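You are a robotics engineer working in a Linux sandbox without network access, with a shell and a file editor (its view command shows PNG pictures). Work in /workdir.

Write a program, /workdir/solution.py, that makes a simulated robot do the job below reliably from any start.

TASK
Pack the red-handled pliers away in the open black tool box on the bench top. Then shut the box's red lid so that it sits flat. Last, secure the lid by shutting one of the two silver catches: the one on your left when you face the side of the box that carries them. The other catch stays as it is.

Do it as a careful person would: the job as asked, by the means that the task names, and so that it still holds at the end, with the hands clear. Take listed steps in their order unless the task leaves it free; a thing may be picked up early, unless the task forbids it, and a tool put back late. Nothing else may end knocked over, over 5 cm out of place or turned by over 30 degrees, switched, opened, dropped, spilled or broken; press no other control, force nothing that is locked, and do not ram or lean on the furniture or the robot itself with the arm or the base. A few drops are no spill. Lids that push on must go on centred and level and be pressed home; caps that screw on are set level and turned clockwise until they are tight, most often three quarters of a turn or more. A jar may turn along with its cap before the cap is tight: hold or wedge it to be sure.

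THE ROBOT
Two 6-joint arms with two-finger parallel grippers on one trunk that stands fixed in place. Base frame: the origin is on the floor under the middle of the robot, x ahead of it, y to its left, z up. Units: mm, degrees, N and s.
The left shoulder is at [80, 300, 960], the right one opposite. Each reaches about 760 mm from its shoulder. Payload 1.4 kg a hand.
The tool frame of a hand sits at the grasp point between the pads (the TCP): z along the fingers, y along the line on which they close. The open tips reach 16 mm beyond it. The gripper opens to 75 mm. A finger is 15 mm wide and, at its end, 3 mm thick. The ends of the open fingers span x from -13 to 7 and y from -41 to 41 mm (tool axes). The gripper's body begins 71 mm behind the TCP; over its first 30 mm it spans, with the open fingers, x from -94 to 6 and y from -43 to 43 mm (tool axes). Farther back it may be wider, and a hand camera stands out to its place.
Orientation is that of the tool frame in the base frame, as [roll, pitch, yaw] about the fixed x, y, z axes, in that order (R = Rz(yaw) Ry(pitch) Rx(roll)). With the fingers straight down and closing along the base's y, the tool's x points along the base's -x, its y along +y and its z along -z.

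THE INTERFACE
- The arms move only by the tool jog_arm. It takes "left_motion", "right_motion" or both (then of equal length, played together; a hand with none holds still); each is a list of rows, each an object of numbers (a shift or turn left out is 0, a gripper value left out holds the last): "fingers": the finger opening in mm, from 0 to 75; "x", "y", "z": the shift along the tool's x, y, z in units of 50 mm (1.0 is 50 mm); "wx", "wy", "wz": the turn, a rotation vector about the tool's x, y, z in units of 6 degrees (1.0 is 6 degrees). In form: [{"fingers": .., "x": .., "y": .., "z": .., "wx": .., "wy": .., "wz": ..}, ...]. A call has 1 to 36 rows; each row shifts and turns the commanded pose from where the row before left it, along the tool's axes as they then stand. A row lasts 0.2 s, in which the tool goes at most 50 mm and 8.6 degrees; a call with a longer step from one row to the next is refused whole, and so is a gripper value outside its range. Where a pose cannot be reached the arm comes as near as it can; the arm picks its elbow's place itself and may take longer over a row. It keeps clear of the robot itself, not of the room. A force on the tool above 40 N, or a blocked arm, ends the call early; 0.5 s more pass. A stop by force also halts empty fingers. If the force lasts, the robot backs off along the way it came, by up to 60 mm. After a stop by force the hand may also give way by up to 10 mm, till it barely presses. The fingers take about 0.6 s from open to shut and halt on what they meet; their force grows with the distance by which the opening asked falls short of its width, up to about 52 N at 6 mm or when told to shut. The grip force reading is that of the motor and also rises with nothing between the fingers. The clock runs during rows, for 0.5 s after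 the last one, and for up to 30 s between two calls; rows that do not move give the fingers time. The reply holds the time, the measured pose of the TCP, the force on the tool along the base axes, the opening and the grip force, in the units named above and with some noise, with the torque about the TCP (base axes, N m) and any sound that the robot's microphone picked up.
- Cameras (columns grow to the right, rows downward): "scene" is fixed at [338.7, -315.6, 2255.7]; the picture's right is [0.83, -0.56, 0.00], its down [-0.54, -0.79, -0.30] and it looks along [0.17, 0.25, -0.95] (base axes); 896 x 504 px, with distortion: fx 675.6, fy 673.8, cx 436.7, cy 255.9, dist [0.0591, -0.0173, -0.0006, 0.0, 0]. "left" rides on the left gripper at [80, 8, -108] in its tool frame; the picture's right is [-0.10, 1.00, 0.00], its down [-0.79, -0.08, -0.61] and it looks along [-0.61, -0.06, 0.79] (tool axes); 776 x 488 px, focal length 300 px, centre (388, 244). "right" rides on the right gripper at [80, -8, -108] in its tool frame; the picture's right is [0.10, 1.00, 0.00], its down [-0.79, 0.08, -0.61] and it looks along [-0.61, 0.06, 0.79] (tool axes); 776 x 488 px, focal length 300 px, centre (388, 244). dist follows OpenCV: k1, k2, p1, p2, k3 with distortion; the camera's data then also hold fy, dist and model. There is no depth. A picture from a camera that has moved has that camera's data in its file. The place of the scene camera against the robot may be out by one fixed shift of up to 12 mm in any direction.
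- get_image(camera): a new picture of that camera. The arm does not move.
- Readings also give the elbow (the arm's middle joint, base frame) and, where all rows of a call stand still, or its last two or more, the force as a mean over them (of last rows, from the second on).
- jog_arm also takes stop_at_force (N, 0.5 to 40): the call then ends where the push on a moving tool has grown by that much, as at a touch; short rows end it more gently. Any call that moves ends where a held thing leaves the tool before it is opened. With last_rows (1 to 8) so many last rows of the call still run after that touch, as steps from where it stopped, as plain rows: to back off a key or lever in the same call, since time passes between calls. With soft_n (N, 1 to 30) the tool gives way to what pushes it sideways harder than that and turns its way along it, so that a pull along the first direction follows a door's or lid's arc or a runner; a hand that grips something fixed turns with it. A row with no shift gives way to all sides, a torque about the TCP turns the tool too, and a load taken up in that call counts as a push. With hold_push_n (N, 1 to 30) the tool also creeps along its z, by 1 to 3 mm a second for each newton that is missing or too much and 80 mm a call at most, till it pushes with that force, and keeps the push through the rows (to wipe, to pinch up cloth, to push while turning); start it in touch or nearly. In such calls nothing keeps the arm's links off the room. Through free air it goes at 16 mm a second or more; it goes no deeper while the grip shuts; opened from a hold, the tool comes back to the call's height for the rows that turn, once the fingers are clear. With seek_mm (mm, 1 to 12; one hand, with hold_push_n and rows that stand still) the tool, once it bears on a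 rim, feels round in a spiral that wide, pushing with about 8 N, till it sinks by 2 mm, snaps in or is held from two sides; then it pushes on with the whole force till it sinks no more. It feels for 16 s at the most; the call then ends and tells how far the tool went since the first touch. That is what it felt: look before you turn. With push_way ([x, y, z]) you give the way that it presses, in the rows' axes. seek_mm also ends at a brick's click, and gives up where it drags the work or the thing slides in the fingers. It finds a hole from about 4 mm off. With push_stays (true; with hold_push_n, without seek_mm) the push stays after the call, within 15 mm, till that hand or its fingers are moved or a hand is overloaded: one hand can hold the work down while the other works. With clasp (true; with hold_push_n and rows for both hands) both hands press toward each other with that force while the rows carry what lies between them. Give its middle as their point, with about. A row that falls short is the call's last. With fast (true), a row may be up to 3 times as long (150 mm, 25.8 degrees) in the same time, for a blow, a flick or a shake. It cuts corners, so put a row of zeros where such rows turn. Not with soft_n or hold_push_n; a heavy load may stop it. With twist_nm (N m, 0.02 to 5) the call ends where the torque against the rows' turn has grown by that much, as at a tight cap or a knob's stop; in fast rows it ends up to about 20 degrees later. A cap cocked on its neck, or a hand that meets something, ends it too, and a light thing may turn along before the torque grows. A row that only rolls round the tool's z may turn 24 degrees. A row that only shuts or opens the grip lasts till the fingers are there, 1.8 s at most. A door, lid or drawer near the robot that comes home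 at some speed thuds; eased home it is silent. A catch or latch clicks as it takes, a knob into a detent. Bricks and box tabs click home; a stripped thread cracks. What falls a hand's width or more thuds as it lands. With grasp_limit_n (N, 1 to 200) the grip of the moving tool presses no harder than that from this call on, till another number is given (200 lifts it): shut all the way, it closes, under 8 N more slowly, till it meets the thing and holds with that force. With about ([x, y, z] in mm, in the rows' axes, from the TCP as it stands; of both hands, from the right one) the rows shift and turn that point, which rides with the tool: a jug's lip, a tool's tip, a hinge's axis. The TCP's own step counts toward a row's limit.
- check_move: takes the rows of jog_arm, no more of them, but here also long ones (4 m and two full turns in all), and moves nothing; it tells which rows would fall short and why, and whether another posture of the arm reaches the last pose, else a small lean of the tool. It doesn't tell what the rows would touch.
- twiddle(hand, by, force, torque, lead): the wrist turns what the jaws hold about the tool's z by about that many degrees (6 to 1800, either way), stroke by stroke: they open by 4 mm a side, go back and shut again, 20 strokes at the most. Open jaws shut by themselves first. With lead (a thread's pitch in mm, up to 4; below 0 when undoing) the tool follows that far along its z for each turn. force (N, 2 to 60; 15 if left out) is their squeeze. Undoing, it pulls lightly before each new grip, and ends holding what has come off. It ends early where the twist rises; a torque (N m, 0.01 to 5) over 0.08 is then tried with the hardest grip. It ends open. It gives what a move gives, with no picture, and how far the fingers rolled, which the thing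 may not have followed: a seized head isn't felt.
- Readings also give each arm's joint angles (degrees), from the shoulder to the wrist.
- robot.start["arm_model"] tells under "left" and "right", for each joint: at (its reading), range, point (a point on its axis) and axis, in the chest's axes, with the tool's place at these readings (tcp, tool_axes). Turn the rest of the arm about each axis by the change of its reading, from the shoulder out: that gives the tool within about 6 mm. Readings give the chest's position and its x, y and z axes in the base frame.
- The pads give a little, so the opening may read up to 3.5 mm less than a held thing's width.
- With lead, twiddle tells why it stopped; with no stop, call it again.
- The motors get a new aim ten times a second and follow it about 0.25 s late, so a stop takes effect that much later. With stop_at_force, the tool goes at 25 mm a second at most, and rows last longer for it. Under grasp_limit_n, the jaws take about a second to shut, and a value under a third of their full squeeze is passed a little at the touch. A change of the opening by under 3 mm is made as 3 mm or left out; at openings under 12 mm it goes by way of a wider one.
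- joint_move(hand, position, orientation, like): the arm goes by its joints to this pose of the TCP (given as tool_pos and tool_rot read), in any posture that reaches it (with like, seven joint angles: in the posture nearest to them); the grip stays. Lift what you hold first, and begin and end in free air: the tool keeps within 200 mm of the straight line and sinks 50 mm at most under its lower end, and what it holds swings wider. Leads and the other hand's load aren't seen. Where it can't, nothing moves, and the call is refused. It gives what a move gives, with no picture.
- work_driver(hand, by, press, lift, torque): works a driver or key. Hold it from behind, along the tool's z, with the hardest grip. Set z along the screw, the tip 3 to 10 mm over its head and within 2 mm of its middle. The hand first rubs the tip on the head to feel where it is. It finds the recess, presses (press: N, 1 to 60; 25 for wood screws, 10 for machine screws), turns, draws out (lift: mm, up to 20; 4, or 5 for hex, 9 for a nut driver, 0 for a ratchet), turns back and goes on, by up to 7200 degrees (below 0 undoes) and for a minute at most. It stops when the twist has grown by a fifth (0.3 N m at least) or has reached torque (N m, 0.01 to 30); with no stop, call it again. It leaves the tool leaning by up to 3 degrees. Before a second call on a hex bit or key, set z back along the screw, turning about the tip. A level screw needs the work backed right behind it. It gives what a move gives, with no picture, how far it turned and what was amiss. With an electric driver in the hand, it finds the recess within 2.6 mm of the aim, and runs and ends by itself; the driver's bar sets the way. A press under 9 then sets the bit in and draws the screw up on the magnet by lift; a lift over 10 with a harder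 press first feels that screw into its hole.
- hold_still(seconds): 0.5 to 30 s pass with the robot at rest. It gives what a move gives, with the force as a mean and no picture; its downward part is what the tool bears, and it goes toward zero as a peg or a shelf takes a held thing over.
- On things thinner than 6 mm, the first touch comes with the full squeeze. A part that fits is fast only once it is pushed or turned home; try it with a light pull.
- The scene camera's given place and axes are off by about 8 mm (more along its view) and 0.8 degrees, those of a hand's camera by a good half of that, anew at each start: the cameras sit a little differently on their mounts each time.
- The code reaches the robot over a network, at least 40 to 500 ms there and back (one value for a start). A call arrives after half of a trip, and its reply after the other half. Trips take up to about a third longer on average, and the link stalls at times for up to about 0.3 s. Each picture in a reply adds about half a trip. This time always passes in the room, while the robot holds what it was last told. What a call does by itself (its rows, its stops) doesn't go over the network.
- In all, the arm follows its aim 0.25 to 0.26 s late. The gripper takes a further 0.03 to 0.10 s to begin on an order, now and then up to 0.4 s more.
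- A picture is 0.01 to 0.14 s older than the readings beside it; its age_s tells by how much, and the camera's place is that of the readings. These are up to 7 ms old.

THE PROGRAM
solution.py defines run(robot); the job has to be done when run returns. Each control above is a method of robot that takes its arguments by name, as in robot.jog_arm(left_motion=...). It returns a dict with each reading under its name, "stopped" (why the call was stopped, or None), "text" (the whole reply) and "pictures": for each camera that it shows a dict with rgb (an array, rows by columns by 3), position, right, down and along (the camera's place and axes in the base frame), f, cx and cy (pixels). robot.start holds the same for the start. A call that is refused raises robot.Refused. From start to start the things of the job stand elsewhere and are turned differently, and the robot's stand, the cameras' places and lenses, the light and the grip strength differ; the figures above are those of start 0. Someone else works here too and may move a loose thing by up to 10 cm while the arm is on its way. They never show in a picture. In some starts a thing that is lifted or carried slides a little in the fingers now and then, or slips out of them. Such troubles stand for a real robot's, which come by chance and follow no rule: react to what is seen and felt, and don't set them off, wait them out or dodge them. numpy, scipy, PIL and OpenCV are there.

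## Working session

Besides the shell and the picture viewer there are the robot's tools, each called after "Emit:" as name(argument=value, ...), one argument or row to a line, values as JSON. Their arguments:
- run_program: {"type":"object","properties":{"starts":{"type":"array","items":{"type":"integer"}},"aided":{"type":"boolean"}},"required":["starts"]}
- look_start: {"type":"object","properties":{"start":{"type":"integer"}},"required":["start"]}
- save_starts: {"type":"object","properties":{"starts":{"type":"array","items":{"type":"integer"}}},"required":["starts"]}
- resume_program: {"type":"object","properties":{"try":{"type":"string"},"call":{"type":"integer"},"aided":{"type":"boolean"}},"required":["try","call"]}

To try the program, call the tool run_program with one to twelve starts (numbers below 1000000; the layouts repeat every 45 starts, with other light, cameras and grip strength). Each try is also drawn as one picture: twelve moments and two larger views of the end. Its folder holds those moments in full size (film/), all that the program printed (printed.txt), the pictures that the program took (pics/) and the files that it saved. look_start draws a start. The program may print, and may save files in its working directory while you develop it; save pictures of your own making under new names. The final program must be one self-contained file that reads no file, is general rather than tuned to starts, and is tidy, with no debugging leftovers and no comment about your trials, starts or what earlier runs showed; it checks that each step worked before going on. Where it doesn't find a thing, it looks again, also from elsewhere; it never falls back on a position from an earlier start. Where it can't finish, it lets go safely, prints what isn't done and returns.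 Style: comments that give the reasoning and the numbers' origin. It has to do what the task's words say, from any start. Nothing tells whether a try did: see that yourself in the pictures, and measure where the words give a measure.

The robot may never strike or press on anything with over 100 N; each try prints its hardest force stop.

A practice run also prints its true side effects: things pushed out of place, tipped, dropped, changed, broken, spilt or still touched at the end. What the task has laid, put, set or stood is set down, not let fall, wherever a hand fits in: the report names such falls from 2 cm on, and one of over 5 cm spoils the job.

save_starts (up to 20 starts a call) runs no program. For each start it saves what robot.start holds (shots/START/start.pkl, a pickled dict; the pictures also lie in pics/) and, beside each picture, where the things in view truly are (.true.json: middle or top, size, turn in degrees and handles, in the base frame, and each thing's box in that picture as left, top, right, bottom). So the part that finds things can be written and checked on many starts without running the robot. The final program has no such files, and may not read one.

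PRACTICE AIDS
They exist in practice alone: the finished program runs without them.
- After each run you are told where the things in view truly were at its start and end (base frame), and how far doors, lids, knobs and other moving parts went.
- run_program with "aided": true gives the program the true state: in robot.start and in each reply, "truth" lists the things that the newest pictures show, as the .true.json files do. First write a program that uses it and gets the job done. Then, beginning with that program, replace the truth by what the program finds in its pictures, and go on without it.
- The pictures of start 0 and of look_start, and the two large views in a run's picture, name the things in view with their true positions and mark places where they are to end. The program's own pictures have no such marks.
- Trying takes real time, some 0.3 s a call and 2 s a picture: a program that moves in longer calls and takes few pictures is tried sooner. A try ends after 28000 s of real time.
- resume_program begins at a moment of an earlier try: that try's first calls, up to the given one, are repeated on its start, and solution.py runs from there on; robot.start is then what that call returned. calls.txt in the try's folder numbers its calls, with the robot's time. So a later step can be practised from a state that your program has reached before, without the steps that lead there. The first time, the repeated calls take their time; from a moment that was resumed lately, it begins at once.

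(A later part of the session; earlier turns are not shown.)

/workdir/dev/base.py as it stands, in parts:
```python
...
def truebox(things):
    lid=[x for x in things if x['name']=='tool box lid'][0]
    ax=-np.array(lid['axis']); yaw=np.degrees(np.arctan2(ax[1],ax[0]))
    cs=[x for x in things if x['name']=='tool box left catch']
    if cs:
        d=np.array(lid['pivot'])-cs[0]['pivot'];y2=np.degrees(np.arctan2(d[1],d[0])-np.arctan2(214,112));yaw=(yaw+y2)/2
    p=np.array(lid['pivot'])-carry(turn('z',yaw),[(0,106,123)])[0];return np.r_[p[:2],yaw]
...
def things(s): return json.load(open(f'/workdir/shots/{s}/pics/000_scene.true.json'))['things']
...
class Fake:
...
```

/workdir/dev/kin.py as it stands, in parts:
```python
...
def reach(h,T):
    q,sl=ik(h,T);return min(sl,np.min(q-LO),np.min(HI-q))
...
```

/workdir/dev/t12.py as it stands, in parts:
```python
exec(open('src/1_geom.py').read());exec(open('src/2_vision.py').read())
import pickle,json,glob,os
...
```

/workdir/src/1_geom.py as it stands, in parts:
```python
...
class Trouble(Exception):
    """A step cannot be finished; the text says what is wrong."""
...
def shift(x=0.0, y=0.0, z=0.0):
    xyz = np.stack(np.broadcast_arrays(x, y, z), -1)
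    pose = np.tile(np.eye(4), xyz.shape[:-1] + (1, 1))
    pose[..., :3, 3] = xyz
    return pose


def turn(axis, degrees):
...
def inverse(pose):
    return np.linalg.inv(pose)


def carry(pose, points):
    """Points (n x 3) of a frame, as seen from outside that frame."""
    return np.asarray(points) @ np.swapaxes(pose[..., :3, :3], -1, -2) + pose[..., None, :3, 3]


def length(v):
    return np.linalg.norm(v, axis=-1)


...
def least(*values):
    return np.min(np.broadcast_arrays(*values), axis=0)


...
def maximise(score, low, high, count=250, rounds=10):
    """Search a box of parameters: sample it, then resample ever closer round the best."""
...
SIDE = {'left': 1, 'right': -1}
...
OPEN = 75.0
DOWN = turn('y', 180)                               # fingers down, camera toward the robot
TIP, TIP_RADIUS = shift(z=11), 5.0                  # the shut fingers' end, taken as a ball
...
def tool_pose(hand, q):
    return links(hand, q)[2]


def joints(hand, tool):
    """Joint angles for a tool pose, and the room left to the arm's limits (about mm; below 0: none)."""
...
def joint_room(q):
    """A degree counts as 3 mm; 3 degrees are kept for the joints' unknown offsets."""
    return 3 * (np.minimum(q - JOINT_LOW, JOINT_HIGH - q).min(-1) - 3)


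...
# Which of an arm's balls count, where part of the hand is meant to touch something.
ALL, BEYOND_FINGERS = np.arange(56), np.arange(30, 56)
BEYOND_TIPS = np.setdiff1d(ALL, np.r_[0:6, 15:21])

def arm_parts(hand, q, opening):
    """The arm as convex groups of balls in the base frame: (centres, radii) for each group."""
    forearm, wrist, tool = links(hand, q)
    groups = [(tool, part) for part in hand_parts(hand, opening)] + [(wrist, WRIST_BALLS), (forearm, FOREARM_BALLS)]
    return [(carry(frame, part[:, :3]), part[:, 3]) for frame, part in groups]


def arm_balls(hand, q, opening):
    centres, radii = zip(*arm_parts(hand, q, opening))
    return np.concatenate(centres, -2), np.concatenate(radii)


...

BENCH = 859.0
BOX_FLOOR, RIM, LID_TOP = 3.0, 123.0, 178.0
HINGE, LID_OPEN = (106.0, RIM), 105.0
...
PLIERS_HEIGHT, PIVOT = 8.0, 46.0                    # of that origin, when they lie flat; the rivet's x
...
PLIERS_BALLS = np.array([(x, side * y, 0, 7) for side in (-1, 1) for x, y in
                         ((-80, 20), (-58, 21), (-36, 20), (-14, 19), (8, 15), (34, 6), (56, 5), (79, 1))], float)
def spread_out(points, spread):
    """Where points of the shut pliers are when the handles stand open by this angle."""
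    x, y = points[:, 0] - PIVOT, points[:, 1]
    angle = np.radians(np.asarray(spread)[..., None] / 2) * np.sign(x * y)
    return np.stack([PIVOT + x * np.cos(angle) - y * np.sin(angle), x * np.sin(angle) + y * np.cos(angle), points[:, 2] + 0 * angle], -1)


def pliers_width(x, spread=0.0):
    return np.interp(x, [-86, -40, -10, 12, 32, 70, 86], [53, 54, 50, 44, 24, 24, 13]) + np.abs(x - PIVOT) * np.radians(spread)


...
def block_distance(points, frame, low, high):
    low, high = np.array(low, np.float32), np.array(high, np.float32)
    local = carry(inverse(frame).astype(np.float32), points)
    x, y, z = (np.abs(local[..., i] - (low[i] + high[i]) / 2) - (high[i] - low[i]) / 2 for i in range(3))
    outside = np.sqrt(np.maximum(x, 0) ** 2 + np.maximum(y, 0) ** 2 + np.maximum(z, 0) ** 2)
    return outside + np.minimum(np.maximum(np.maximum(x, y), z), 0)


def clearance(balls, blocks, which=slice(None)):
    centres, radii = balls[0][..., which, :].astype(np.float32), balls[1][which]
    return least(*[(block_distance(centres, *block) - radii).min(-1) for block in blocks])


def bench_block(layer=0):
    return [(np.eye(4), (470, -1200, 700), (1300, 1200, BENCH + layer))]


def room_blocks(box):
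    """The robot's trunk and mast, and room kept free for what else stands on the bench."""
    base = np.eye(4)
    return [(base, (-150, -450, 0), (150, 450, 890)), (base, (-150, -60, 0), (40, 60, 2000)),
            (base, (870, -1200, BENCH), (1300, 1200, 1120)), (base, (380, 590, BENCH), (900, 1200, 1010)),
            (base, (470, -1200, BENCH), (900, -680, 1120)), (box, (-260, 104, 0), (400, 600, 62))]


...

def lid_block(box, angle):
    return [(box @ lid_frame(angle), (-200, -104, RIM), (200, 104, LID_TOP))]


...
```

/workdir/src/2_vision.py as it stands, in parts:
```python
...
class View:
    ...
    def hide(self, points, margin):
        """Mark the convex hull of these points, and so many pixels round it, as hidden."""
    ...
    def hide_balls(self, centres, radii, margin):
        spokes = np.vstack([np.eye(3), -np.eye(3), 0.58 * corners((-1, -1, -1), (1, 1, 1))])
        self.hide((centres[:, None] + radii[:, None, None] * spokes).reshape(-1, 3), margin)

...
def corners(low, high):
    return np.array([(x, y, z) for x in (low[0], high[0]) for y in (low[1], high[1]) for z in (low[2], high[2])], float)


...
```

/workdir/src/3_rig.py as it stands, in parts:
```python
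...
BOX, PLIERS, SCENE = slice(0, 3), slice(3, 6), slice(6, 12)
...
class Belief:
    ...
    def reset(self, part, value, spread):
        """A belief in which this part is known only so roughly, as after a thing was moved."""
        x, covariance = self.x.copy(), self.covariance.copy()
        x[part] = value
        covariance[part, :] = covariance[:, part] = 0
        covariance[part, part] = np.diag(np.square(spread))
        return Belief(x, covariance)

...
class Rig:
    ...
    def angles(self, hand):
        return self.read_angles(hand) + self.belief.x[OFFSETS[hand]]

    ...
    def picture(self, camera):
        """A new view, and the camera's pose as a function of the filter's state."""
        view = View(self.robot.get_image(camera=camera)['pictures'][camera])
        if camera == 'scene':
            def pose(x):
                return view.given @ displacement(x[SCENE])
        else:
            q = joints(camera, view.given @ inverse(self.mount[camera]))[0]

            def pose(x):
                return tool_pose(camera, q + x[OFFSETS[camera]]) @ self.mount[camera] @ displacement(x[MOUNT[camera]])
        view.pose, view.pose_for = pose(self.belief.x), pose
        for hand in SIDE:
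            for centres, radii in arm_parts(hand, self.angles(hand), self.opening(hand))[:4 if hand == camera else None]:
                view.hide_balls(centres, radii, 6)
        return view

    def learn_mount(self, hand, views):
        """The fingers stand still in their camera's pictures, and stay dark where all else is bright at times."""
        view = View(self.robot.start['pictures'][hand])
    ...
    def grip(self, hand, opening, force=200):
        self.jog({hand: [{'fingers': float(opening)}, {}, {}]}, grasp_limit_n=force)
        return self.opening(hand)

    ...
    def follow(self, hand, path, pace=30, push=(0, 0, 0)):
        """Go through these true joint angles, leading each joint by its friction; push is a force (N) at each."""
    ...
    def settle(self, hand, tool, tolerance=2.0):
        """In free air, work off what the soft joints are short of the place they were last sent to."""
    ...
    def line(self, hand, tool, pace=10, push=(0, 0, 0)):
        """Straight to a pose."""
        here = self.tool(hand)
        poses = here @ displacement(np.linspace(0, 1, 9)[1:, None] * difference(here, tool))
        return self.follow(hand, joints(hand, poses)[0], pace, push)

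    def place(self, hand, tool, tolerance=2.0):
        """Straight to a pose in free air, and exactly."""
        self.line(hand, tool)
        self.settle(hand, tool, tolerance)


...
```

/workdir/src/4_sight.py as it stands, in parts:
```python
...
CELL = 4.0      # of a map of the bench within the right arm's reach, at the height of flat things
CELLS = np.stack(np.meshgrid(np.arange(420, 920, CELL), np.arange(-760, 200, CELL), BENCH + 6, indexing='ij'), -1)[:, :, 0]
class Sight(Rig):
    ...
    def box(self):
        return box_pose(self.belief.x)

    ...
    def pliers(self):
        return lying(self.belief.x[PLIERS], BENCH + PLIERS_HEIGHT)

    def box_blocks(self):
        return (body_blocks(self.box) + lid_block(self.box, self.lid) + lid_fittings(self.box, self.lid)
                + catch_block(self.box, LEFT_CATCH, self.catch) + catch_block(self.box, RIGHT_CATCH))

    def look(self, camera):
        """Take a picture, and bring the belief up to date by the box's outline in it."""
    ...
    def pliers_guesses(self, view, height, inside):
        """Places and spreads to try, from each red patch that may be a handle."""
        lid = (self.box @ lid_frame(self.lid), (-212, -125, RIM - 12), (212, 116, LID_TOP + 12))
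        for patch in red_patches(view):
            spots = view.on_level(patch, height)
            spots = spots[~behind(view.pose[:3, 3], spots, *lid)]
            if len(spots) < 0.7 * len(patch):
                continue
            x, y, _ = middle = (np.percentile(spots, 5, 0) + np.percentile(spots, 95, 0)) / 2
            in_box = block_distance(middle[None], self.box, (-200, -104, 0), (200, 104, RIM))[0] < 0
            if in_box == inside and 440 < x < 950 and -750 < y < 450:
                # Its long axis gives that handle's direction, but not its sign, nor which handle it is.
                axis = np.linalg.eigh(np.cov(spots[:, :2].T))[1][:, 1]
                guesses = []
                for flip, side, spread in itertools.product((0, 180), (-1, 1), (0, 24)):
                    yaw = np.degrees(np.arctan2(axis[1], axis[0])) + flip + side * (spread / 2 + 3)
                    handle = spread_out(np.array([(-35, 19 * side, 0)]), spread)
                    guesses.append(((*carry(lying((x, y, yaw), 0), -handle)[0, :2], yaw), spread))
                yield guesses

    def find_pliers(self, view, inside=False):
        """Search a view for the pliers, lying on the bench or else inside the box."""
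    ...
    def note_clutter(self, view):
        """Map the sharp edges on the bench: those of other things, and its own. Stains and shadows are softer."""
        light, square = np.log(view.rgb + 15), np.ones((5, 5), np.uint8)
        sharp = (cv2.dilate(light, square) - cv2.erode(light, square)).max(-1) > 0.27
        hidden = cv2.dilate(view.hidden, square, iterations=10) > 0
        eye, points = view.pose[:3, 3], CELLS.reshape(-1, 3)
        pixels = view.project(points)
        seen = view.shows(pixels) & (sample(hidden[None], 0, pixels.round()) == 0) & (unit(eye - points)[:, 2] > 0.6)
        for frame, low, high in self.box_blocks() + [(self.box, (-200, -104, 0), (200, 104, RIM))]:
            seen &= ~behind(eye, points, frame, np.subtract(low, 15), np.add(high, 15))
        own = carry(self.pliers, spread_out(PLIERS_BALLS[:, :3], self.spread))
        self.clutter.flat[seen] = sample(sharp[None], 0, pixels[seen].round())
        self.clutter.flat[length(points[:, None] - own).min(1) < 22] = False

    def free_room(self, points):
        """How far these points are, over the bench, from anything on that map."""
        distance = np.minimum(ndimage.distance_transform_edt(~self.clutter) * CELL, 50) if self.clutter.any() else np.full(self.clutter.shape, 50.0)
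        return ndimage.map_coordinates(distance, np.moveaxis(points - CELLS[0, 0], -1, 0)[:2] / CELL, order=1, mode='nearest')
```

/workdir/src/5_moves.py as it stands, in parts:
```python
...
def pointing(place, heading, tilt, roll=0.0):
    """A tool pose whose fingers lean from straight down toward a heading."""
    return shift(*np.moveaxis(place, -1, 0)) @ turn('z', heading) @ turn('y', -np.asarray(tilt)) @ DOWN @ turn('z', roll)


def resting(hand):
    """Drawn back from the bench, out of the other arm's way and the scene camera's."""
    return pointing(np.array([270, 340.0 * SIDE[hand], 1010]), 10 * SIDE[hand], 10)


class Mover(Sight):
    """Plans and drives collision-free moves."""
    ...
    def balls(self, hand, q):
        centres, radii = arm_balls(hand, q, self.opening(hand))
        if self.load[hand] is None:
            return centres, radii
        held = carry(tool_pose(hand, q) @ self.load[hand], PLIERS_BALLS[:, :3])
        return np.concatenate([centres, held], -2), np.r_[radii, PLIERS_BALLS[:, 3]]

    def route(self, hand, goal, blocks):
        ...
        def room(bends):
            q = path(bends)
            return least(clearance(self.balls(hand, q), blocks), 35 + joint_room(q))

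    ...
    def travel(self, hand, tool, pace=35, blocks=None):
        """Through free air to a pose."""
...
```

```bash
cd /workdir; python3 - <<'E'
def sub(f,a,b,n=1):
    s=open(f).read();assert s.count(a)>=1,(f,a);open(f,'w').write(s.replace(a,b,n))
g='src/1_geom.py'
sub(g,'''def arm_balls(hand, q, opening):
    centres, radii = zip(*arm_parts(hand, q, opening))
    return''','''def arm_balls(hand, q, opening, load=None):
    """All balls of an arm, and after them those of the pliers if it holds them in the pose load."""
    centres, radii = zip(*arm_parts(hand, q, opening), *([] if load is None else [pliers_balls(tool_pose(hand, q) @ load)]))
    return''')
sub(g,'''def pliers_width(''','''def pliers_balls(pose, spread=0.0):
    return carry(pose, spread_out(PLIERS_BALLS[:, :3], spread)), PLIERS_BALLS[:, 3]


def pliers_width(''')
sub(g,'''def bench_block(''','''def gap(balls, others):
    a, b = balls[0].astype(np.float32), others[0].astype(np.float32)
    square = (a * a).sum(-1)[..., None] + (b * b).sum(-1)[..., None, :] - 2 * a @ np.swapaxes(b, -1, -2)
    return (np.sqrt(np.maximum(square, 0)) - (balls[1][:, None] + others[1]).astype(np.float32)).min((-1, -2))


def bench_block(''')
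sub(g,'''def lid_block(''','''def solid_box(box):
    return [(box, (-200, -104, 0), (200, 104, RIM))]


def lid_block(''')
sub(g,"ALL, BEYOND_FINGERS = np.arange(56), np.arange(30, 56)\nBEYOND_TIPS = np.setdiff1d(ALL, np.r_[0:6, 15:21])","BEYOND_TIPS, BEYOND_FINGERS = np.r_[6:15, 21:56], np.r_[30:56]")
s='src/4_sight.py'
sub(s,"block_distance(middle[None], self.box, (-200, -104, 0), (200, 104, RIM))[0] < 0","block_distance(middle[None], *solid_box(self.box)[0])[0] < 0")
sub(s,"self.box_blocks() + [(self.box, (-200, -104, 0), (200, 104, RIM))]","self.box_blocks() + solid_box(self.box)")
sub(s,"> 0.27","> 0.24")
sub(s,'''        own = carry(self.pliers, spread_out(PLIERS_BALLS[:, :3], self.spread))
''','')
sub(s,"length(points[:, None] - own).min(1) < 22","length(points[:, None] - pliers_balls(self.pliers, self.spread)[0]).min(1) < 22")
t=open(s).read();t=t[:t.index('    def free_room')]+'''    def free_room(self, points):
        """How far these points are, over the bench, from anything on that map. Hollows under 80 mm count as full."""
        near = ndimage.distance_transform_edt(np.pad(~self.clutter, 1)) * CELL <= 40
        room = 40 - ndimage.distance_transform_edt(near) * CELL
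        return ndimage.map_coordinates(room, 1 + np.moveaxis(points - CELLS[0, 0], -1, 0)[:2] / CELL, order=1, mode='nearest')
''';open(s,'w').write(t)
m='src/5_moves.py'
sub(m,'''        centres, radii = arm_balls(hand, q, self.opening(hand))
        if self.load[hand] is None:
            return centres, radii
        held = carry(tool_pose(hand, q) @ self.load[hand], PLIERS_BALLS[:, :3])
        return np.concatenate([centres, held], -2), np.r_[radii, PLIERS_BALLS[:, 3]]
''','''        return arm_balls(hand, q, self.opening(hand), self.load[hand])

    def over_bench(self, hand, q):
        """How far in from the bench's edge the carried pliers are: should they slip out, they must not reach the floor."""
        return np.inf if self.load[hand] is None else (tool_pose(hand, q) @ self.load[hand])[..., 0, 3] - BENCH_EDGE
''')
sub(m,"return least(clearance(self.balls(hand, q), blocks), 35 + joint_room(q))","return least(clearance(self.balls(hand, q), blocks), 35 + joint_room(q), 20 + self.over_bench(hand, q) / 3)")
sub(g,"BENCH = 859.0\n","BENCH, BENCH_EDGE = 859.0, 530.0                    # its top, and the farthest that its front edge lies\n")
r='src/3_rig.py'
sub(r,'''                view.hide_balls(centres, radii, 6)
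''','''                view.hide_balls(centres, radii, 6)
        if camera in SIDE:      # the fingers' square roots, which loom large so near the lens
            width = self.opening(camera) / 2 + 27
            view.hide(carry(self.tool(camera), corners((-40, -width, -72), (6, width, -62))), 6)
''')
E
grep -n "ALL\b" src/*.py
cat > src/6_pliers.py <<'E'


# ---------------------------------------------------------------- picking up the pliers

PAD = shift(-2, 0, 9)       # where the pads meet the pliers while the fingertips stand on the bench
HANDLES, JAWS = -32.0, 58.0
ENOUGH_ROOM = 12.0          # twice the error with which a hand is placed
# A grasp is (x, heading, tilt, lean): the fingers close across the pliers at x, and slant along them by tilt.
# Between these places the pliers taper and slip out. A sideways lean gains reach, but lifts one fingertip.
GRASPS = np.array([(x, heading, tilt, lean) for x, most in ((HANDLES - 14, 4), (HANDLES + 6, 4), (JAWS, 10))
                   for heading, tilt, lean in itertools.product((0, 180), (0, 12, 24, 32, 38, 43), (0, -most, most))], float)


def grasp(x, heading, tilt, lean=0.0):
    """The tool in the pliers' frame."""
    return shift(x) @ turn('x', lean) @ turn('z', heading) @ turn('y', -tilt) @ DOWN @ inverse(PAD)


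def grasp_opening(x, spread):
    return np.minimum(pliers_width(x, spread) + 26, OPEN)


def hover(tool):
    """The fingertips some 25 mm above anything flat, and a little drawn back, which saves reach."""
    return shift(z=26) @ tool @ shift(z=-16)


def hold(arms, hand):
    """Whether the hand still has the pliers: they are nowhere thinner than 12 mm."""
    if arms.grip(hand, 0) < 9:
        arms.load[hand] = None
    return arms.load[hand] is not None


def touch_down(arms, hand, tool):
    """From just above, until the fingertips bear lightly on what is under them."""
    arms.line(hand, tool, 8)
    arms.load[hand] = None
    arms.follow(hand, [arms.angles(hand)], 8, (0, 0, -2.5))


def rate_grasps(arms, pliers, spread):
    """The room that each of GRASPS leaves, and its merit. A tilt near 38 degrees also suits the box."""
    x, _, tilt, lean = GRASPS.T
    tool, spread = pliers[..., None, :, :] @ grasp(*GRASPS.T), np.asarray(spread)[..., None]
    opening, blocks = grasp_opening(x, spread), room_blocks(arms.box) + arms.box_blocks()
    rooms = [2.5 * (opening - pliers_width(x, spread)) - 25]
    for pose in (tool, hover(tool)):
        q, room = joints('right', pose)
        balls = arm_balls('right', q, OPEN)
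        rooms += [room, clearance(balls, blocks), 8 + clearance(balls, bench_block(14), BEYOND_FINGERS)]
    tips = least(*[arms.free_room((tool @ shift(0, side * (opening / 2 + 2), 9))[..., :3, 3]) for side in (-1, 1)])
    room = least(*rooms, 3 + np.maximum(tips, 0))
    return room, np.minimum(room, 24) - 0.08 * np.abs(tilt - 38) - 0.4 * np.abs(lean)


def still_there(arms):
    """A last close look. It refines the pliers' place, unless someone has moved them altogether."""
    before = pliers_balls(arms.pliers, arms.spread)[0]
    return arms.find_pliers(arms.look('right')) and length(pliers_balls(arms.pliers, arms.spread)[0] - before).max() < 22


def pick_up(arms, plan):
    arms.grip('right', grasp_opening(plan[0], arms.spread))
    arms.travel('right', hover(arms.pliers @ grasp(*plan)))
    if not still_there(arms):
        return False
    tool = arms.pliers @ grasp(*plan)
    arms.place('right', hover(tool), 2.5)
    touch_down(arms, 'right', tool)
    if abs(arms.grip('right', 0) - pliers_width(plan[0])) < 6:
        arms.load['right'], arms.spread = inverse(grasp(*plan[:3])), 0.0
    else:
        arms.grip('right', grasp_opening(plan[0], arms.spread))
    arms.line('right', hover(tool))
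    return arms.load['right'] is not None and hold(arms, 'right')


# ---------------------------------------------------------------- drawing the pliers within reach
# Far off, the hand can only close crosswise to the arm. Pliers that lie otherwise, or are hemmed in,
# are first swung round with the shut fingertips. A push from outside also shuts their handles.

SWINGS = np.array(list(itertools.product((-1, 1), (-66, -46, -22, 8, 36, 60), (20, 40, 65, 95))), float)    # side, x, mm
POSTURES = np.array(list(itertools.product((0, -35, 35), (0, 25, 40, 48, 54, 60), (0, -50, 50, -90, 90))), float)


def swung(pliers, swing, share):
    """The pliers after this share of a push square on their side. A thing that slides on a table turns about the
    point r^2 / d beyond its centre of friction (x = 10), where d is the push's lever and r its support's radius."""
    side, x, distance = np.moveaxis(swing, -1, 0)
    centre = 10 - 52 ** 2 / (x - 10)
    return pliers @ shift(centre) @ turn('z', -side * np.degrees(share * distance / (x - centre))) @ shift(-centre)


def hook(pliers, spread, swing, posture, share):
    """The tool at this share of a swing; at 0 it is still clear of the pliers."""
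    (side, x, _), (veer, tilt, roll) = np.moveaxis(swing, -1, 0), np.moveaxis(posture, -1, 0)
    start, now = pliers @ shift(x), swung(pliers, swing, share)
    heading = veer + np.degrees(np.arctan2(start[..., 1, 3] + 300, start[..., 0, 3] - 60))      # from the shoulder
    # Fingers that slant across the pliers meet them before their tips do.
    fingers = pointing(np.zeros(3), heading, tilt)[..., :3, 2]
    slant = np.maximum(side * (fingers * now[..., :3, 1]).sum(-1) / -fingers[..., 2], 0)
    aside = pliers_width(x) / 2 + 4 + 10 * slant if share else pliers_width(x, spread) / 2 + 13 + 6 * slant
    return pointing((now @ shift(x, side * aside, TIP_RADIUS - PLIERS_HEIGHT))[..., :3, 3], heading, tilt, roll) @ inverse(TIP)


def plan_swing(arms):
    """The swing that leaves the best grasp, or comes nearest to one, and shoves the pliers against nothing."""
    blocks, rooms = room_blocks(arms.box) + arms.box_blocks(), []
    tools = [hook(arms.pliers, arms.spread, SWINGS[:, None], POSTURES, share) for share in (0, 0.5, 1)]
    for tool in tools + [hover(tools[0])]:
        q, room = joints('right', tool)
        balls = arm_balls('right', q, 0)
        rooms += [room, clearance(balls, blocks), 8 + clearance(balls, bench_block(16), BEYOND_FINGERS)]
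    room = least(*rooms)
    landing = arms.free_room((tools[0] @ TIP)[..., :3, 3])
    ease = 4 * np.minimum(room - 16, 0) + 3 * np.minimum(landing - 12, 0) - np.abs(POSTURES) @ (0.03, 0.05, 0.01)

    poses = np.stack([swung(arms.pliers, SWINGS, share) for share in np.linspace(0, 1, 7)])
    centres, radii = pliers_balls(poses)
    intrusion = np.maximum(0, -least((arms.free_room(centres) - radii - 3).min(-1), poses[..., 0, 3] - BENCH_EDGE - 45,
                                     clearance((centres, radii), solid_box(arms.box)) - 12))
    merit = rate_grasps(arms, poses[-1], arms.spread * (SWINGS[:, 1] > 0))[1].max(-1)
    gain = merit - 6 * np.sqrt(np.maximum(ENOUGH_ROOM - merit, 0)) - 0.8 * np.minimum(merit, 0)
    value = (gain - 3 * (intrusion.max(0) - intrusion[0]) - 0.04 * SWINGS[:, 2])[:, None] + ease
    value[room < 4] = -np.inf
    swing, posture = np.unravel_index(value.argmax(), value.shape)
    return (SWINGS[swing], POSTURES[posture]) if np.isfinite(value.max()) else None


def nudge(arms, plan):
    def tool(share):
        return hook(arms.pliers, arms.spread, *plan, share)

    arms.grip('right', 0)
    arms.travel('right', hover(tool(0)))
    arms.settle('right', hover(tool(0)), 3)
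    touch_down(arms, 'right', tool(0))
    level = shift(z=(arms.tool('right') - tool(0))[2, 3].clip(-6, 6))
    arms.follow('right', [joints('right', level @ tool(share))[0] for share in np.linspace(0.1, 1, 10)], 8, (0, 0, -2.5))
    arms.follow('right', [arms.angles('right')], 8)
    arms.line('right', hover(arms.tool('right')))
    after = swung(arms.pliers, plan[0], 1)
    arms.belief = arms.belief.reset(PLIERS, (*after[:2, 3], np.degrees(np.arctan2(after[1, 0], after[0, 0]))), (15, 15, 10))


# ---------------------------------------------------------------- into the box

def plan_lay(arms, hand, load):
    """Joint angles at which this hand has the pliers on the box's floor, and the room that they leave."""
    blocks, floor = room_blocks(arms.box) + arms.box_blocks(), bench_block(BOX_FLOOR)
    opening = grasp_opening(inverse(load)[0, 3], 0) - 8

    def lowered(plan):
        x, y, heading, tilt, lean = np.moveaxis(plan, -1, 0)
        tool = arms.box @ shift(x, y) @ grasp(0, 0, 0) @ inverse(grasp(0, 0, 0)) @ turn('z', heading) @ grasp(0, 0, tilt, lean)
        lowest = least(*[(centres[..., 2] - radii).min(-1) for centres, radii in
                         (pliers_balls(tool @ load), (carry(tool, [(0, side * (opening / 2 - 7), 11) for side in (-1, 1)]), TIP_RADIUS))])
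        return shift(z=BENCH + BOX_FLOOR - lowest) @ tool

    def rate(plan):
        tool = lowered(plan)
        q, room = joints(hand, tool)
        balls = arm_balls(hand, q, opening, load)
        fall = (tool @ load)[..., 2, 3] - BENCH - BOX_FLOOR - PLIERS_HEIGHT
        return least(room, clearance(balls, blocks), 12 + clearance(balls, floor, BEYOND_FINGERS), 30) - 0.3 * fall - 2 * np.maximum(fall - 10, 0)

    plan, room = maximise(rate, (-120, -60, -60, 0, -35), (80, 60, 60, 58, 35))
    return joints(hand, lowered(plan))[0], room


def plan_descent(arms, hand, bottom):
    """A path of joint angles from above the box's rim down to the angles bottom."""
    blocks, t = room_blocks(arms.box) + arms.box_blocks(), np.linspace(1, 0, 9)[:, None]

    def score(top):
        q = bottom + t[:-1] * (top[:, None] - bottom)
        balls = arms.balls(hand, q)
        rising = clearance(balls, bench_block(BOX_FLOOR)) + 30 - 110 * t[:-1, 0]
        on_the_way = least(clearance(balls, blocks) + 5 - 15 * t[:-1, 0], rising, joint_room(q), arms.over_bench(hand, q)).min(-1)
        above = clearance(arms.balls(hand, top), solid_box(arms.box))
        return least(on_the_way, above - 5, 2 * (top[:, 2] - 20), 25) - 0.02 * length(top - bottom)

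    top, room = maximise(score, bottom - (15, 50, 15, 60, 25, 25), bottom + (15, 0, 50, 30, 25, 25), 150, 12)
    return bottom + t * (top - bottom), room


def lay_in_box(arms, hand):
    for _ in range(3):      # planned anew if the box has been moved meanwhile
        planned = arms.box
        path, _ = plan_descent(arms, hand, plan_lay(arms, hand, arms.load[hand])[0])
        arms.travel(hand, tool_pose(hand, path[0]), 25)
        if not hold(arms, hand):
            return
        arms.look(hand)
        if length((arms.box - planned)[:3, 3]) < 12:
            break
    tools = arms.box @ inverse(planned) @ tool_pose(hand, path)
    path, opening = joints(hand, tools)[0], min(arms.opening(hand) + 18, OPEN)
    arms.place(hand, tools[0], 4)
    if arms.follow(hand, path[1:-1], 12):
        touch_down(arms, hand, tools[-1])
        # In a slack grip the pliers turn and sink till they lie flat, however they have slid on the way.
        arms.grip(hand, 0, 2)
    elif hold(arms, hand):
        arms.follow(hand, path[np.argmin(length(path - arms.angles(hand)))::-1], 12)
        raise Trouble('the hand does not get down into the box')
    arms.grip(hand, opening)
    arms.follow(hand, path[min(np.argmin(length(path - arms.angles(hand))), len(path) - 2)::-1], 12)


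# ---------------------------------------------------------------- from hand to hand
# The pliers lie within the right arm's reach only, but often only the left arm reaches the box's floor.

def plan_handover(arms):
    """The right arm's angles, the left hand's grasp (x, heading, tilt), the pliers' face that it comes from, and the room."""
    load, x = arms.load['right'], JAWS if inverse(arms.load['right'])[0, 3] < 0 else HANDLES
    blocks = bench_block(20) + room_blocks(arms.box) + arms.box_blocks() + solid_box(arms.box)
    plans = []
    for heading, face in itertools.product((0, 180), (0, 180)):
        def score(q):
            giver = tool_pose('right', q)
            taker = giver @ load @ turn('x', face) @ grasp(x, heading, 38)
            rooms = [arms.over_bench('right', q) - 25]
            for giver_back, taker_back in ((0, 70), (0, -5), (60, -5)):
                (right, right_room), (left, left_room) = joints('right', giver @ shift(z=-giver_back)), joints('left', taker @ shift(z=-taker_back))
                balls = arm_balls('right', right, OPEN, load if taker_back > 0 else None), arm_balls('left', left, OPEN)
                rooms += [right_room - 10, left_room - 10, gap(*balls), clearance(balls[0], blocks) - 10, clearance(balls[1], blocks) - 10]
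            return least(*rooms, 30) - 0.02 * (giver[:, 2, 3] - 1050)

        q, room = maximise(score, (-60, -10, 30, -80, 10, -110), (10, 80, 140, 80, 170, 110), 120, 12)
        plans.append((q, (x, heading, 38), face, room))
    return plans
E
cat > dev/t38.py <<'E'
exec(open('/workdir/dev/base.py').read())
from multiprocessing import Pool
def mk(s):
    m=Mover(Fake(s));m.belief=m.belief.reset(BOX,truebox(things(s)),(1,1,1));m.box_known=True
    return m
def one(s):
    m=mk(s);out=[];t=time.time()
    for hand in ('right','left'):
        out.append(hand[0])
        for g in ((HANDLES,0,38),(JAWS,180,38),(HANDLES,180,38),(JAWS,0,38)):
            out.append('%3.0f'%plan_lay(m,hand,inverse(grasp(*g)))[1])
    for g in ((HANDLES,0,38),(JAWS,180,38)):
        m.load['right']=inverse(grasp(*g));out.append('| '+' '.join('%3.0f'%p[3] for p in plan_handover(m)))
    return f'{s:2d} {m.belief.x[BOX].round()} '+' '.join(out)+f' t={time.time()-t:.0f}'
with Pool(2) as P:
    for l in P.map(one,[1,3,5,6,14,15,18,19,22,25,28,29,11,2]): print(l)
E
OMP_NUM_THREADS=1 timeout 560 python3 dev/t38.py
```

```text
 1 [708. 163.   2.] r -12 -11  -5 -13 l  28  26  28  27 | -22  30  32  -4 |  32  -4 -22  30 t=4
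 3 [669. 122. -12.] r  -1  -0  -1  -2 l  30  30  30  30 | -22  29  32  -3 |  32  -6 -22  30 t=4
 5 [676.  58. -18.] r   0  -0  -0  -1 l  28  28  28  27 | -22  30  32 -11 |  31  -3 -22  30 t=4
 6 [720.  82.  -6.] r  -2  -1  -1  -2 l   1   1  18  -0 | -22  30  32  -7 |  32  -3 -22  29 t=4
14 [723.  64.   2.] r   0   0   0  -0 l   1   1   1   8 | -22  29  32 -19 |  31 -28 -22  29 t=4
15 [710.  -2.   0.] r   0   1   1  -0 l   0   1   1  -0 | -22  27  31 -45 |  30 -26 -23  29 t=4
18 [681.  66. -31.] r  -1  -1  -3  -2 l  27  28  28  26 | -22  30  32  -6 |  32  -2 -22  30 t=4
19 [682. 131.  22.] r   0   1   1  -0 l  13  16  17  14 | -22  29  32 -28 |  32 -37 -22  29 t=4
22 [707. 194.  18.] r -22 -17 -13 -15 l  24  26  27  26 | -22  30  32  -4 |  32  -5 -22  30 t=4
25 [701.  96.  20.] r   1   1   1  -0 l   1   1  10  10 | -22  28  32 -34 |  31 -39 -22  29 t=4
28 [714.  10.  14.] r   1   1  16  -0 l   0   1   1  -0 | -22  24  30 -48 |  30 -33 -22  25 t=4
29 [706.  47. -31.] r  -3  -2  -3  -8 l  13  19  23  -0 | -22  29  32  -5 |  32  -2 -22  29 t=4
11 [685.  46.   0.] r   1   1   1  -1 l  23  24  28  22 | -22  29  31 -29 |  31 -28 -22  29 t=4
 2 [692. -43.  10.] r  19  24  28  17 l   1   0  -0  -0 | -22  17  30 -24 |  30 -43 -23  25 t=4
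```

```bash
cd /workdir; python3 - <<'E'
def sub(f,a,b,n=1):
    s=open(f).read();assert s.count(a)>=1,(f,a);open(f,'w').write(s.replace(a,b,n))
f='src/6_pliers.py'
sub(f,'''        x, y, heading, tilt, lean = np.moveaxis(plan, -1, 0)
        tool = arms.box @ shift(x, y) @ grasp(0, 0, 0) @ inverse(grasp(0, 0, 0)) @ turn('z', heading) @ grasp(0, 0, tilt, lean)
''','''        x, y, veer, tilt, roll = np.moveaxis(plan, -1, 0)
        place = (arms.box @ shift(x, y))[..., :3, 3]
        tool = pointing(place, bearing(hand, place) + veer, tilt, roll)
''')
sub(f,"maximise(rate, (-120, -60, -60, 0, -35), (80, 60, 60, 58, 35))","maximise(rate, (-70, -50, -35, 30, -60), (30, 50, 35, 62, 60), 250, 12)")
sub(f,"    heading = veer + np.degrees(np.arctan2(start[..., 1, 3] + 300, start[..., 0, 3] - 60))      # from the shoulder\n","    heading = bearing('right', start[..., :3, 3]) + veer\n")
sub(f,"for heading, face in itertools.product((0, 180), (0, 180)):","for face in (0, 180):\n        heading = (face + (180 if inverse(load)[0, 0] < 0 else 0)) % 360\n")
sub('src/5_moves.py','def resting(','''def bearing(hand, place):
    """The heading from a shoulder to a place."""
    return np.degrees(np.arctan2(place[..., 1] - 300 * SIDE[hand], place[..., 0] - 60))


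def resting(''')
E
cat > dev/t38.py <<'E'
exec(open('/workdir/dev/base.py').read())
from multiprocessing import Pool
def mk(s):
    m=Mover(Fake(s));m.belief=m.belief.reset(BOX,truebox(things(s)),(1,1,1));m.box_known=True
    return m
def one(s):
    m=mk(s);out=[];t=time.time()
    for hand in ('right','left'):
        out.append(hand[0])
        for g in ((HANDLES,0,38),(JAWS,180,38),(HANDLES,180,38),(JAWS,0,38)):
            L=inverse(grasp(*g));q,v=plan_lay(m,hand,L);m.load[hand]=L;m.reading[hand+'_width']=float(pliers_width(g[0]))
            out.append('%3.0f/%3.0f'%(v,plan_descent(m,hand,q)[1]) if v>3 else '%3.0f    '%v)
        P=tool_pose(hand,q)@L;out.append('f%2.0f'%(P[2,3]-870))
    return f'{s:2d} {m.belief.x[BOX].round()} '.ljust(22)+' '.join(out)
with Pool(2) as P:
    for l in P.map(one,[1,5,6,7,14,15,18,19,21,22,25,28,29,11,2,20,24,26]): print(l)
E
OMP_NUM_THREADS=1 timeout 560 python3 dev/t38.py
```

```text
 1 [708. 163.   2.]   r -28     -15     -15     -18     f11 l  28/ 25  27/ 24  28/ 25  28/ 25 f 8
 5 [676.  58. -18.]   r   2      -1       4/ 24  -2     f10 l  28/ 25  28/ 25  29/ 25  28/ 25 f 8
 6 [720.  82.  -6.]   r  -6      -1      -5      -6     f10 l  12/ 24  20/ 24  26/ 25  13/ 24 f10
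 7 [717.  65.  -9.]   r  -2      -1      -5      -4     f10 l  12/ 24  20/ 24  25/ 25  13/ 24 f10
14 [723.  64.   2.]   r  -6      -1      -4      -3     f 9 l  -0      18/ 24  22/ 25   9/ 22 f10
15 [710.  -2.   0.]   r   4/ 21  15/ 24  17/ 24  -2     f 7 l  -0      14/ 24  15/ 24   4/ 17 f10
18 [681.  66. -31.]   r  -1      -6      -2      -3     f10 l  27/ 25  28/ 25  28/ 25  26/ 25 f10
19 [682. 131.  22.]   r  -3      -1       2      -3     f 9 l  13/ 24  14/ 24  16/ 25  13/ 24 f10
21 [680.  99.  21.]   r  -0      -1      11/ 24  -1     f10 l   9/ 21   9/ 20  12/ 24  11/ 24 f10
22 [707. 194.  18.]   r -44     -26     -24     -35     f14 l  24/ 25  26/ 25  28/ 25  26/ 25 f10
25 [701.  96.  20.]   r  -3      -1       3/ 23  -3     f 9 l   8/ 20   6/ 16  11/ 24  10/ 24 f10
28 [714.  10.  14.]   r  -1      13/ 24  17/ 24   4/ 23 f10 l  -1      -7       1      -8     f 9
29 [706.  47. -31.]   r  -4      -5      -5      -4     f10 l  14/ 24  21/ 25  25/ 25  13/ 24 f10
11 [685.  46.   0.]   r   1      14/ 24  16/ 24  -2     f 7 l  24/ 24  27/ 25  28/ 25  23/ 25 f10
 2 [692. -43.  10.]   r  19/ 25  27/ 25  28/ 25  20/ 25 f10 l  -1      -3      -1      -8     f 9
20 [691. -36.  18.]   r  18/ 24  26/ 25  27/ 25  19/ 25 f10 l  -6     -12      -8     -13     f11
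24 [684. -38.   5.]   r  23/ 25  27/ 25  28/ 25  22/ 25 f10 l  -0       9/ 19  12/ 24   1     f10
26 [682.   5. -17.]   r   9/ 24  16/ 24  18/ 25  10/ 24 f10 l  16/ 24  25/ 25  27/ 25  17/ 25 f10
```

```bash
cd /workdir; python3 - <<'E'
def sub(f,a,b,n=1):
    s=open(f).read();assert s.count(a)>=1,(f,a);open(f,'w').write(s.replace(a,b,n))
f='src/6_pliers.py'
sub(f,"least(room, clearance(balls, blocks), 12 + clearance(balls, floor, BEYOND_FINGERS), 30) - 0.3 * fall - 2 * np.maximum(fall - 10, 0)",
 "least(room + 2, clearance(balls, blocks), 12 + clearance(balls, floor, BEYOND_FINGERS), 24) - 0.2 * fall - 2 * np.maximum(fall - 16, 0)")
sub(f,"fall = (tool @ load)[..., 2, 3]","fall = (tool @ load @ shift(12))[..., 2, 3]")
E
cat > dev/t38.py <<'E'
exec(open('/workdir/dev/base.py').read())
from multiprocessing import Pool
def one(b):
    m=Mover(Fake(0));m.belief=m.belief.reset(BOX,b,(1,1,1));out=[]
    for hand,gs in (('right',((HANDLES,0,24),(HANDLES,0,38),(JAWS,180,38),(JAWS,0,24))),('left',((HANDLES,0,44),(HANDLES,180,38),(JAWS,180,38),(JAWS,180,44),(JAWS,0,38)))):
        out.append(hand[0])
        for g in gs:
            L=inverse(grasp(*g));q,v=plan_lay(m,hand,L);out.append('%3.0f'%v)
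    return f'{b} '.ljust(18)+' '.join(out)
with Pool(2) as P:
    for l in P.map(one,[(714,10,14),(710,-2,0),(723,64,2),(701,96,20),(680,99,21),(682,131,22),(725,30,15),(725,60,25),(700,60,30),(725,120,30),(725,20,-15),(725,20,-30),(725,-40,15),(725,-10,30),(725,200,30)]): print(l)
E
OMP_NUM_THREADS=1 timeout 560 python3 dev/t38.py; python3 - <<'E'
exec(open('/workdir/dev/base.py').read())
B=np.array([truebox(things(s)) for s in range(30)]);print(B[np.argsort(B[:,2])].round().T)
E
```

```text
(714, 10, 14)     r   4  11  18  -2 l   0   6   2   6  -2
(710, -2, 0)      r   4  15  18  -1 l  16  21  17  18   7
(723, 64, 2)      r  -2  -1  -0  -3 l  21  22  20  19  12
(701, 96, 20)     r  -3  -0   2  -4 l  15  17  15  17  13
(680, 99, 21)     r  -1   8  12  -3 l  13  15  13  15  12
(682, 131, 22)    r  -4  -0  -0  -5 l  16  18  16  18  15
(725, 30, 15)     r  -1   6   9  -3 l   0   6   4   4  -3
(725, 60, 25)     r  -5   2  -0  -4 l  -1   2  -3  -1  -6
(700, 60, 30)     r  -1   6  13  -3 l  -2   2  -3  -3  -4
(725, 120, 30)    r -34 -15 -14 -31 l  -1   7  -2  -1  -3
(725, 20, -15)    r  -1   1  -1  -2 l  16  21  17  18   9
(725, 20, -30)    r  -3  -1  -4  -3 l  16  21  19  20   8
(725, -40, 15)    r   6  14  19  -2 l  -3  -8  -7  -9 -10
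(725, -10, 30)    r  -0  10  18  -3 l -20 -23 -21 -23 -28
(725, 200, 30)    r -118 -89 -71 -130 l  14  16  14  15  12
[[681. 706. 675. 676. 694. 682. 669. 717. 685. 720. 679. 652. 710. 660. 685. 710. 684. 697. 723. 708. 677. 684. 668. 692. 714. 707. 691. 701. 680. 682.]
 [ 66.  47. -14.  58. 160.   5. 122.  65. 169.  82. -35. 187. 127. -19.  46.  -2. 144. 152.  64. 163. -31. -38.  71. -43.  10. 194. -36.  96.  99. 131.]
 [-31. -31. -26. -18. -17. -17. -12.  -9.  -8.  -6.  -4.  -2.   0.   0.   0.   0.   1.   1.   2.   2.   4.   5.   7.  10.  14.  18.  18.  20.  21.  22.]]
```

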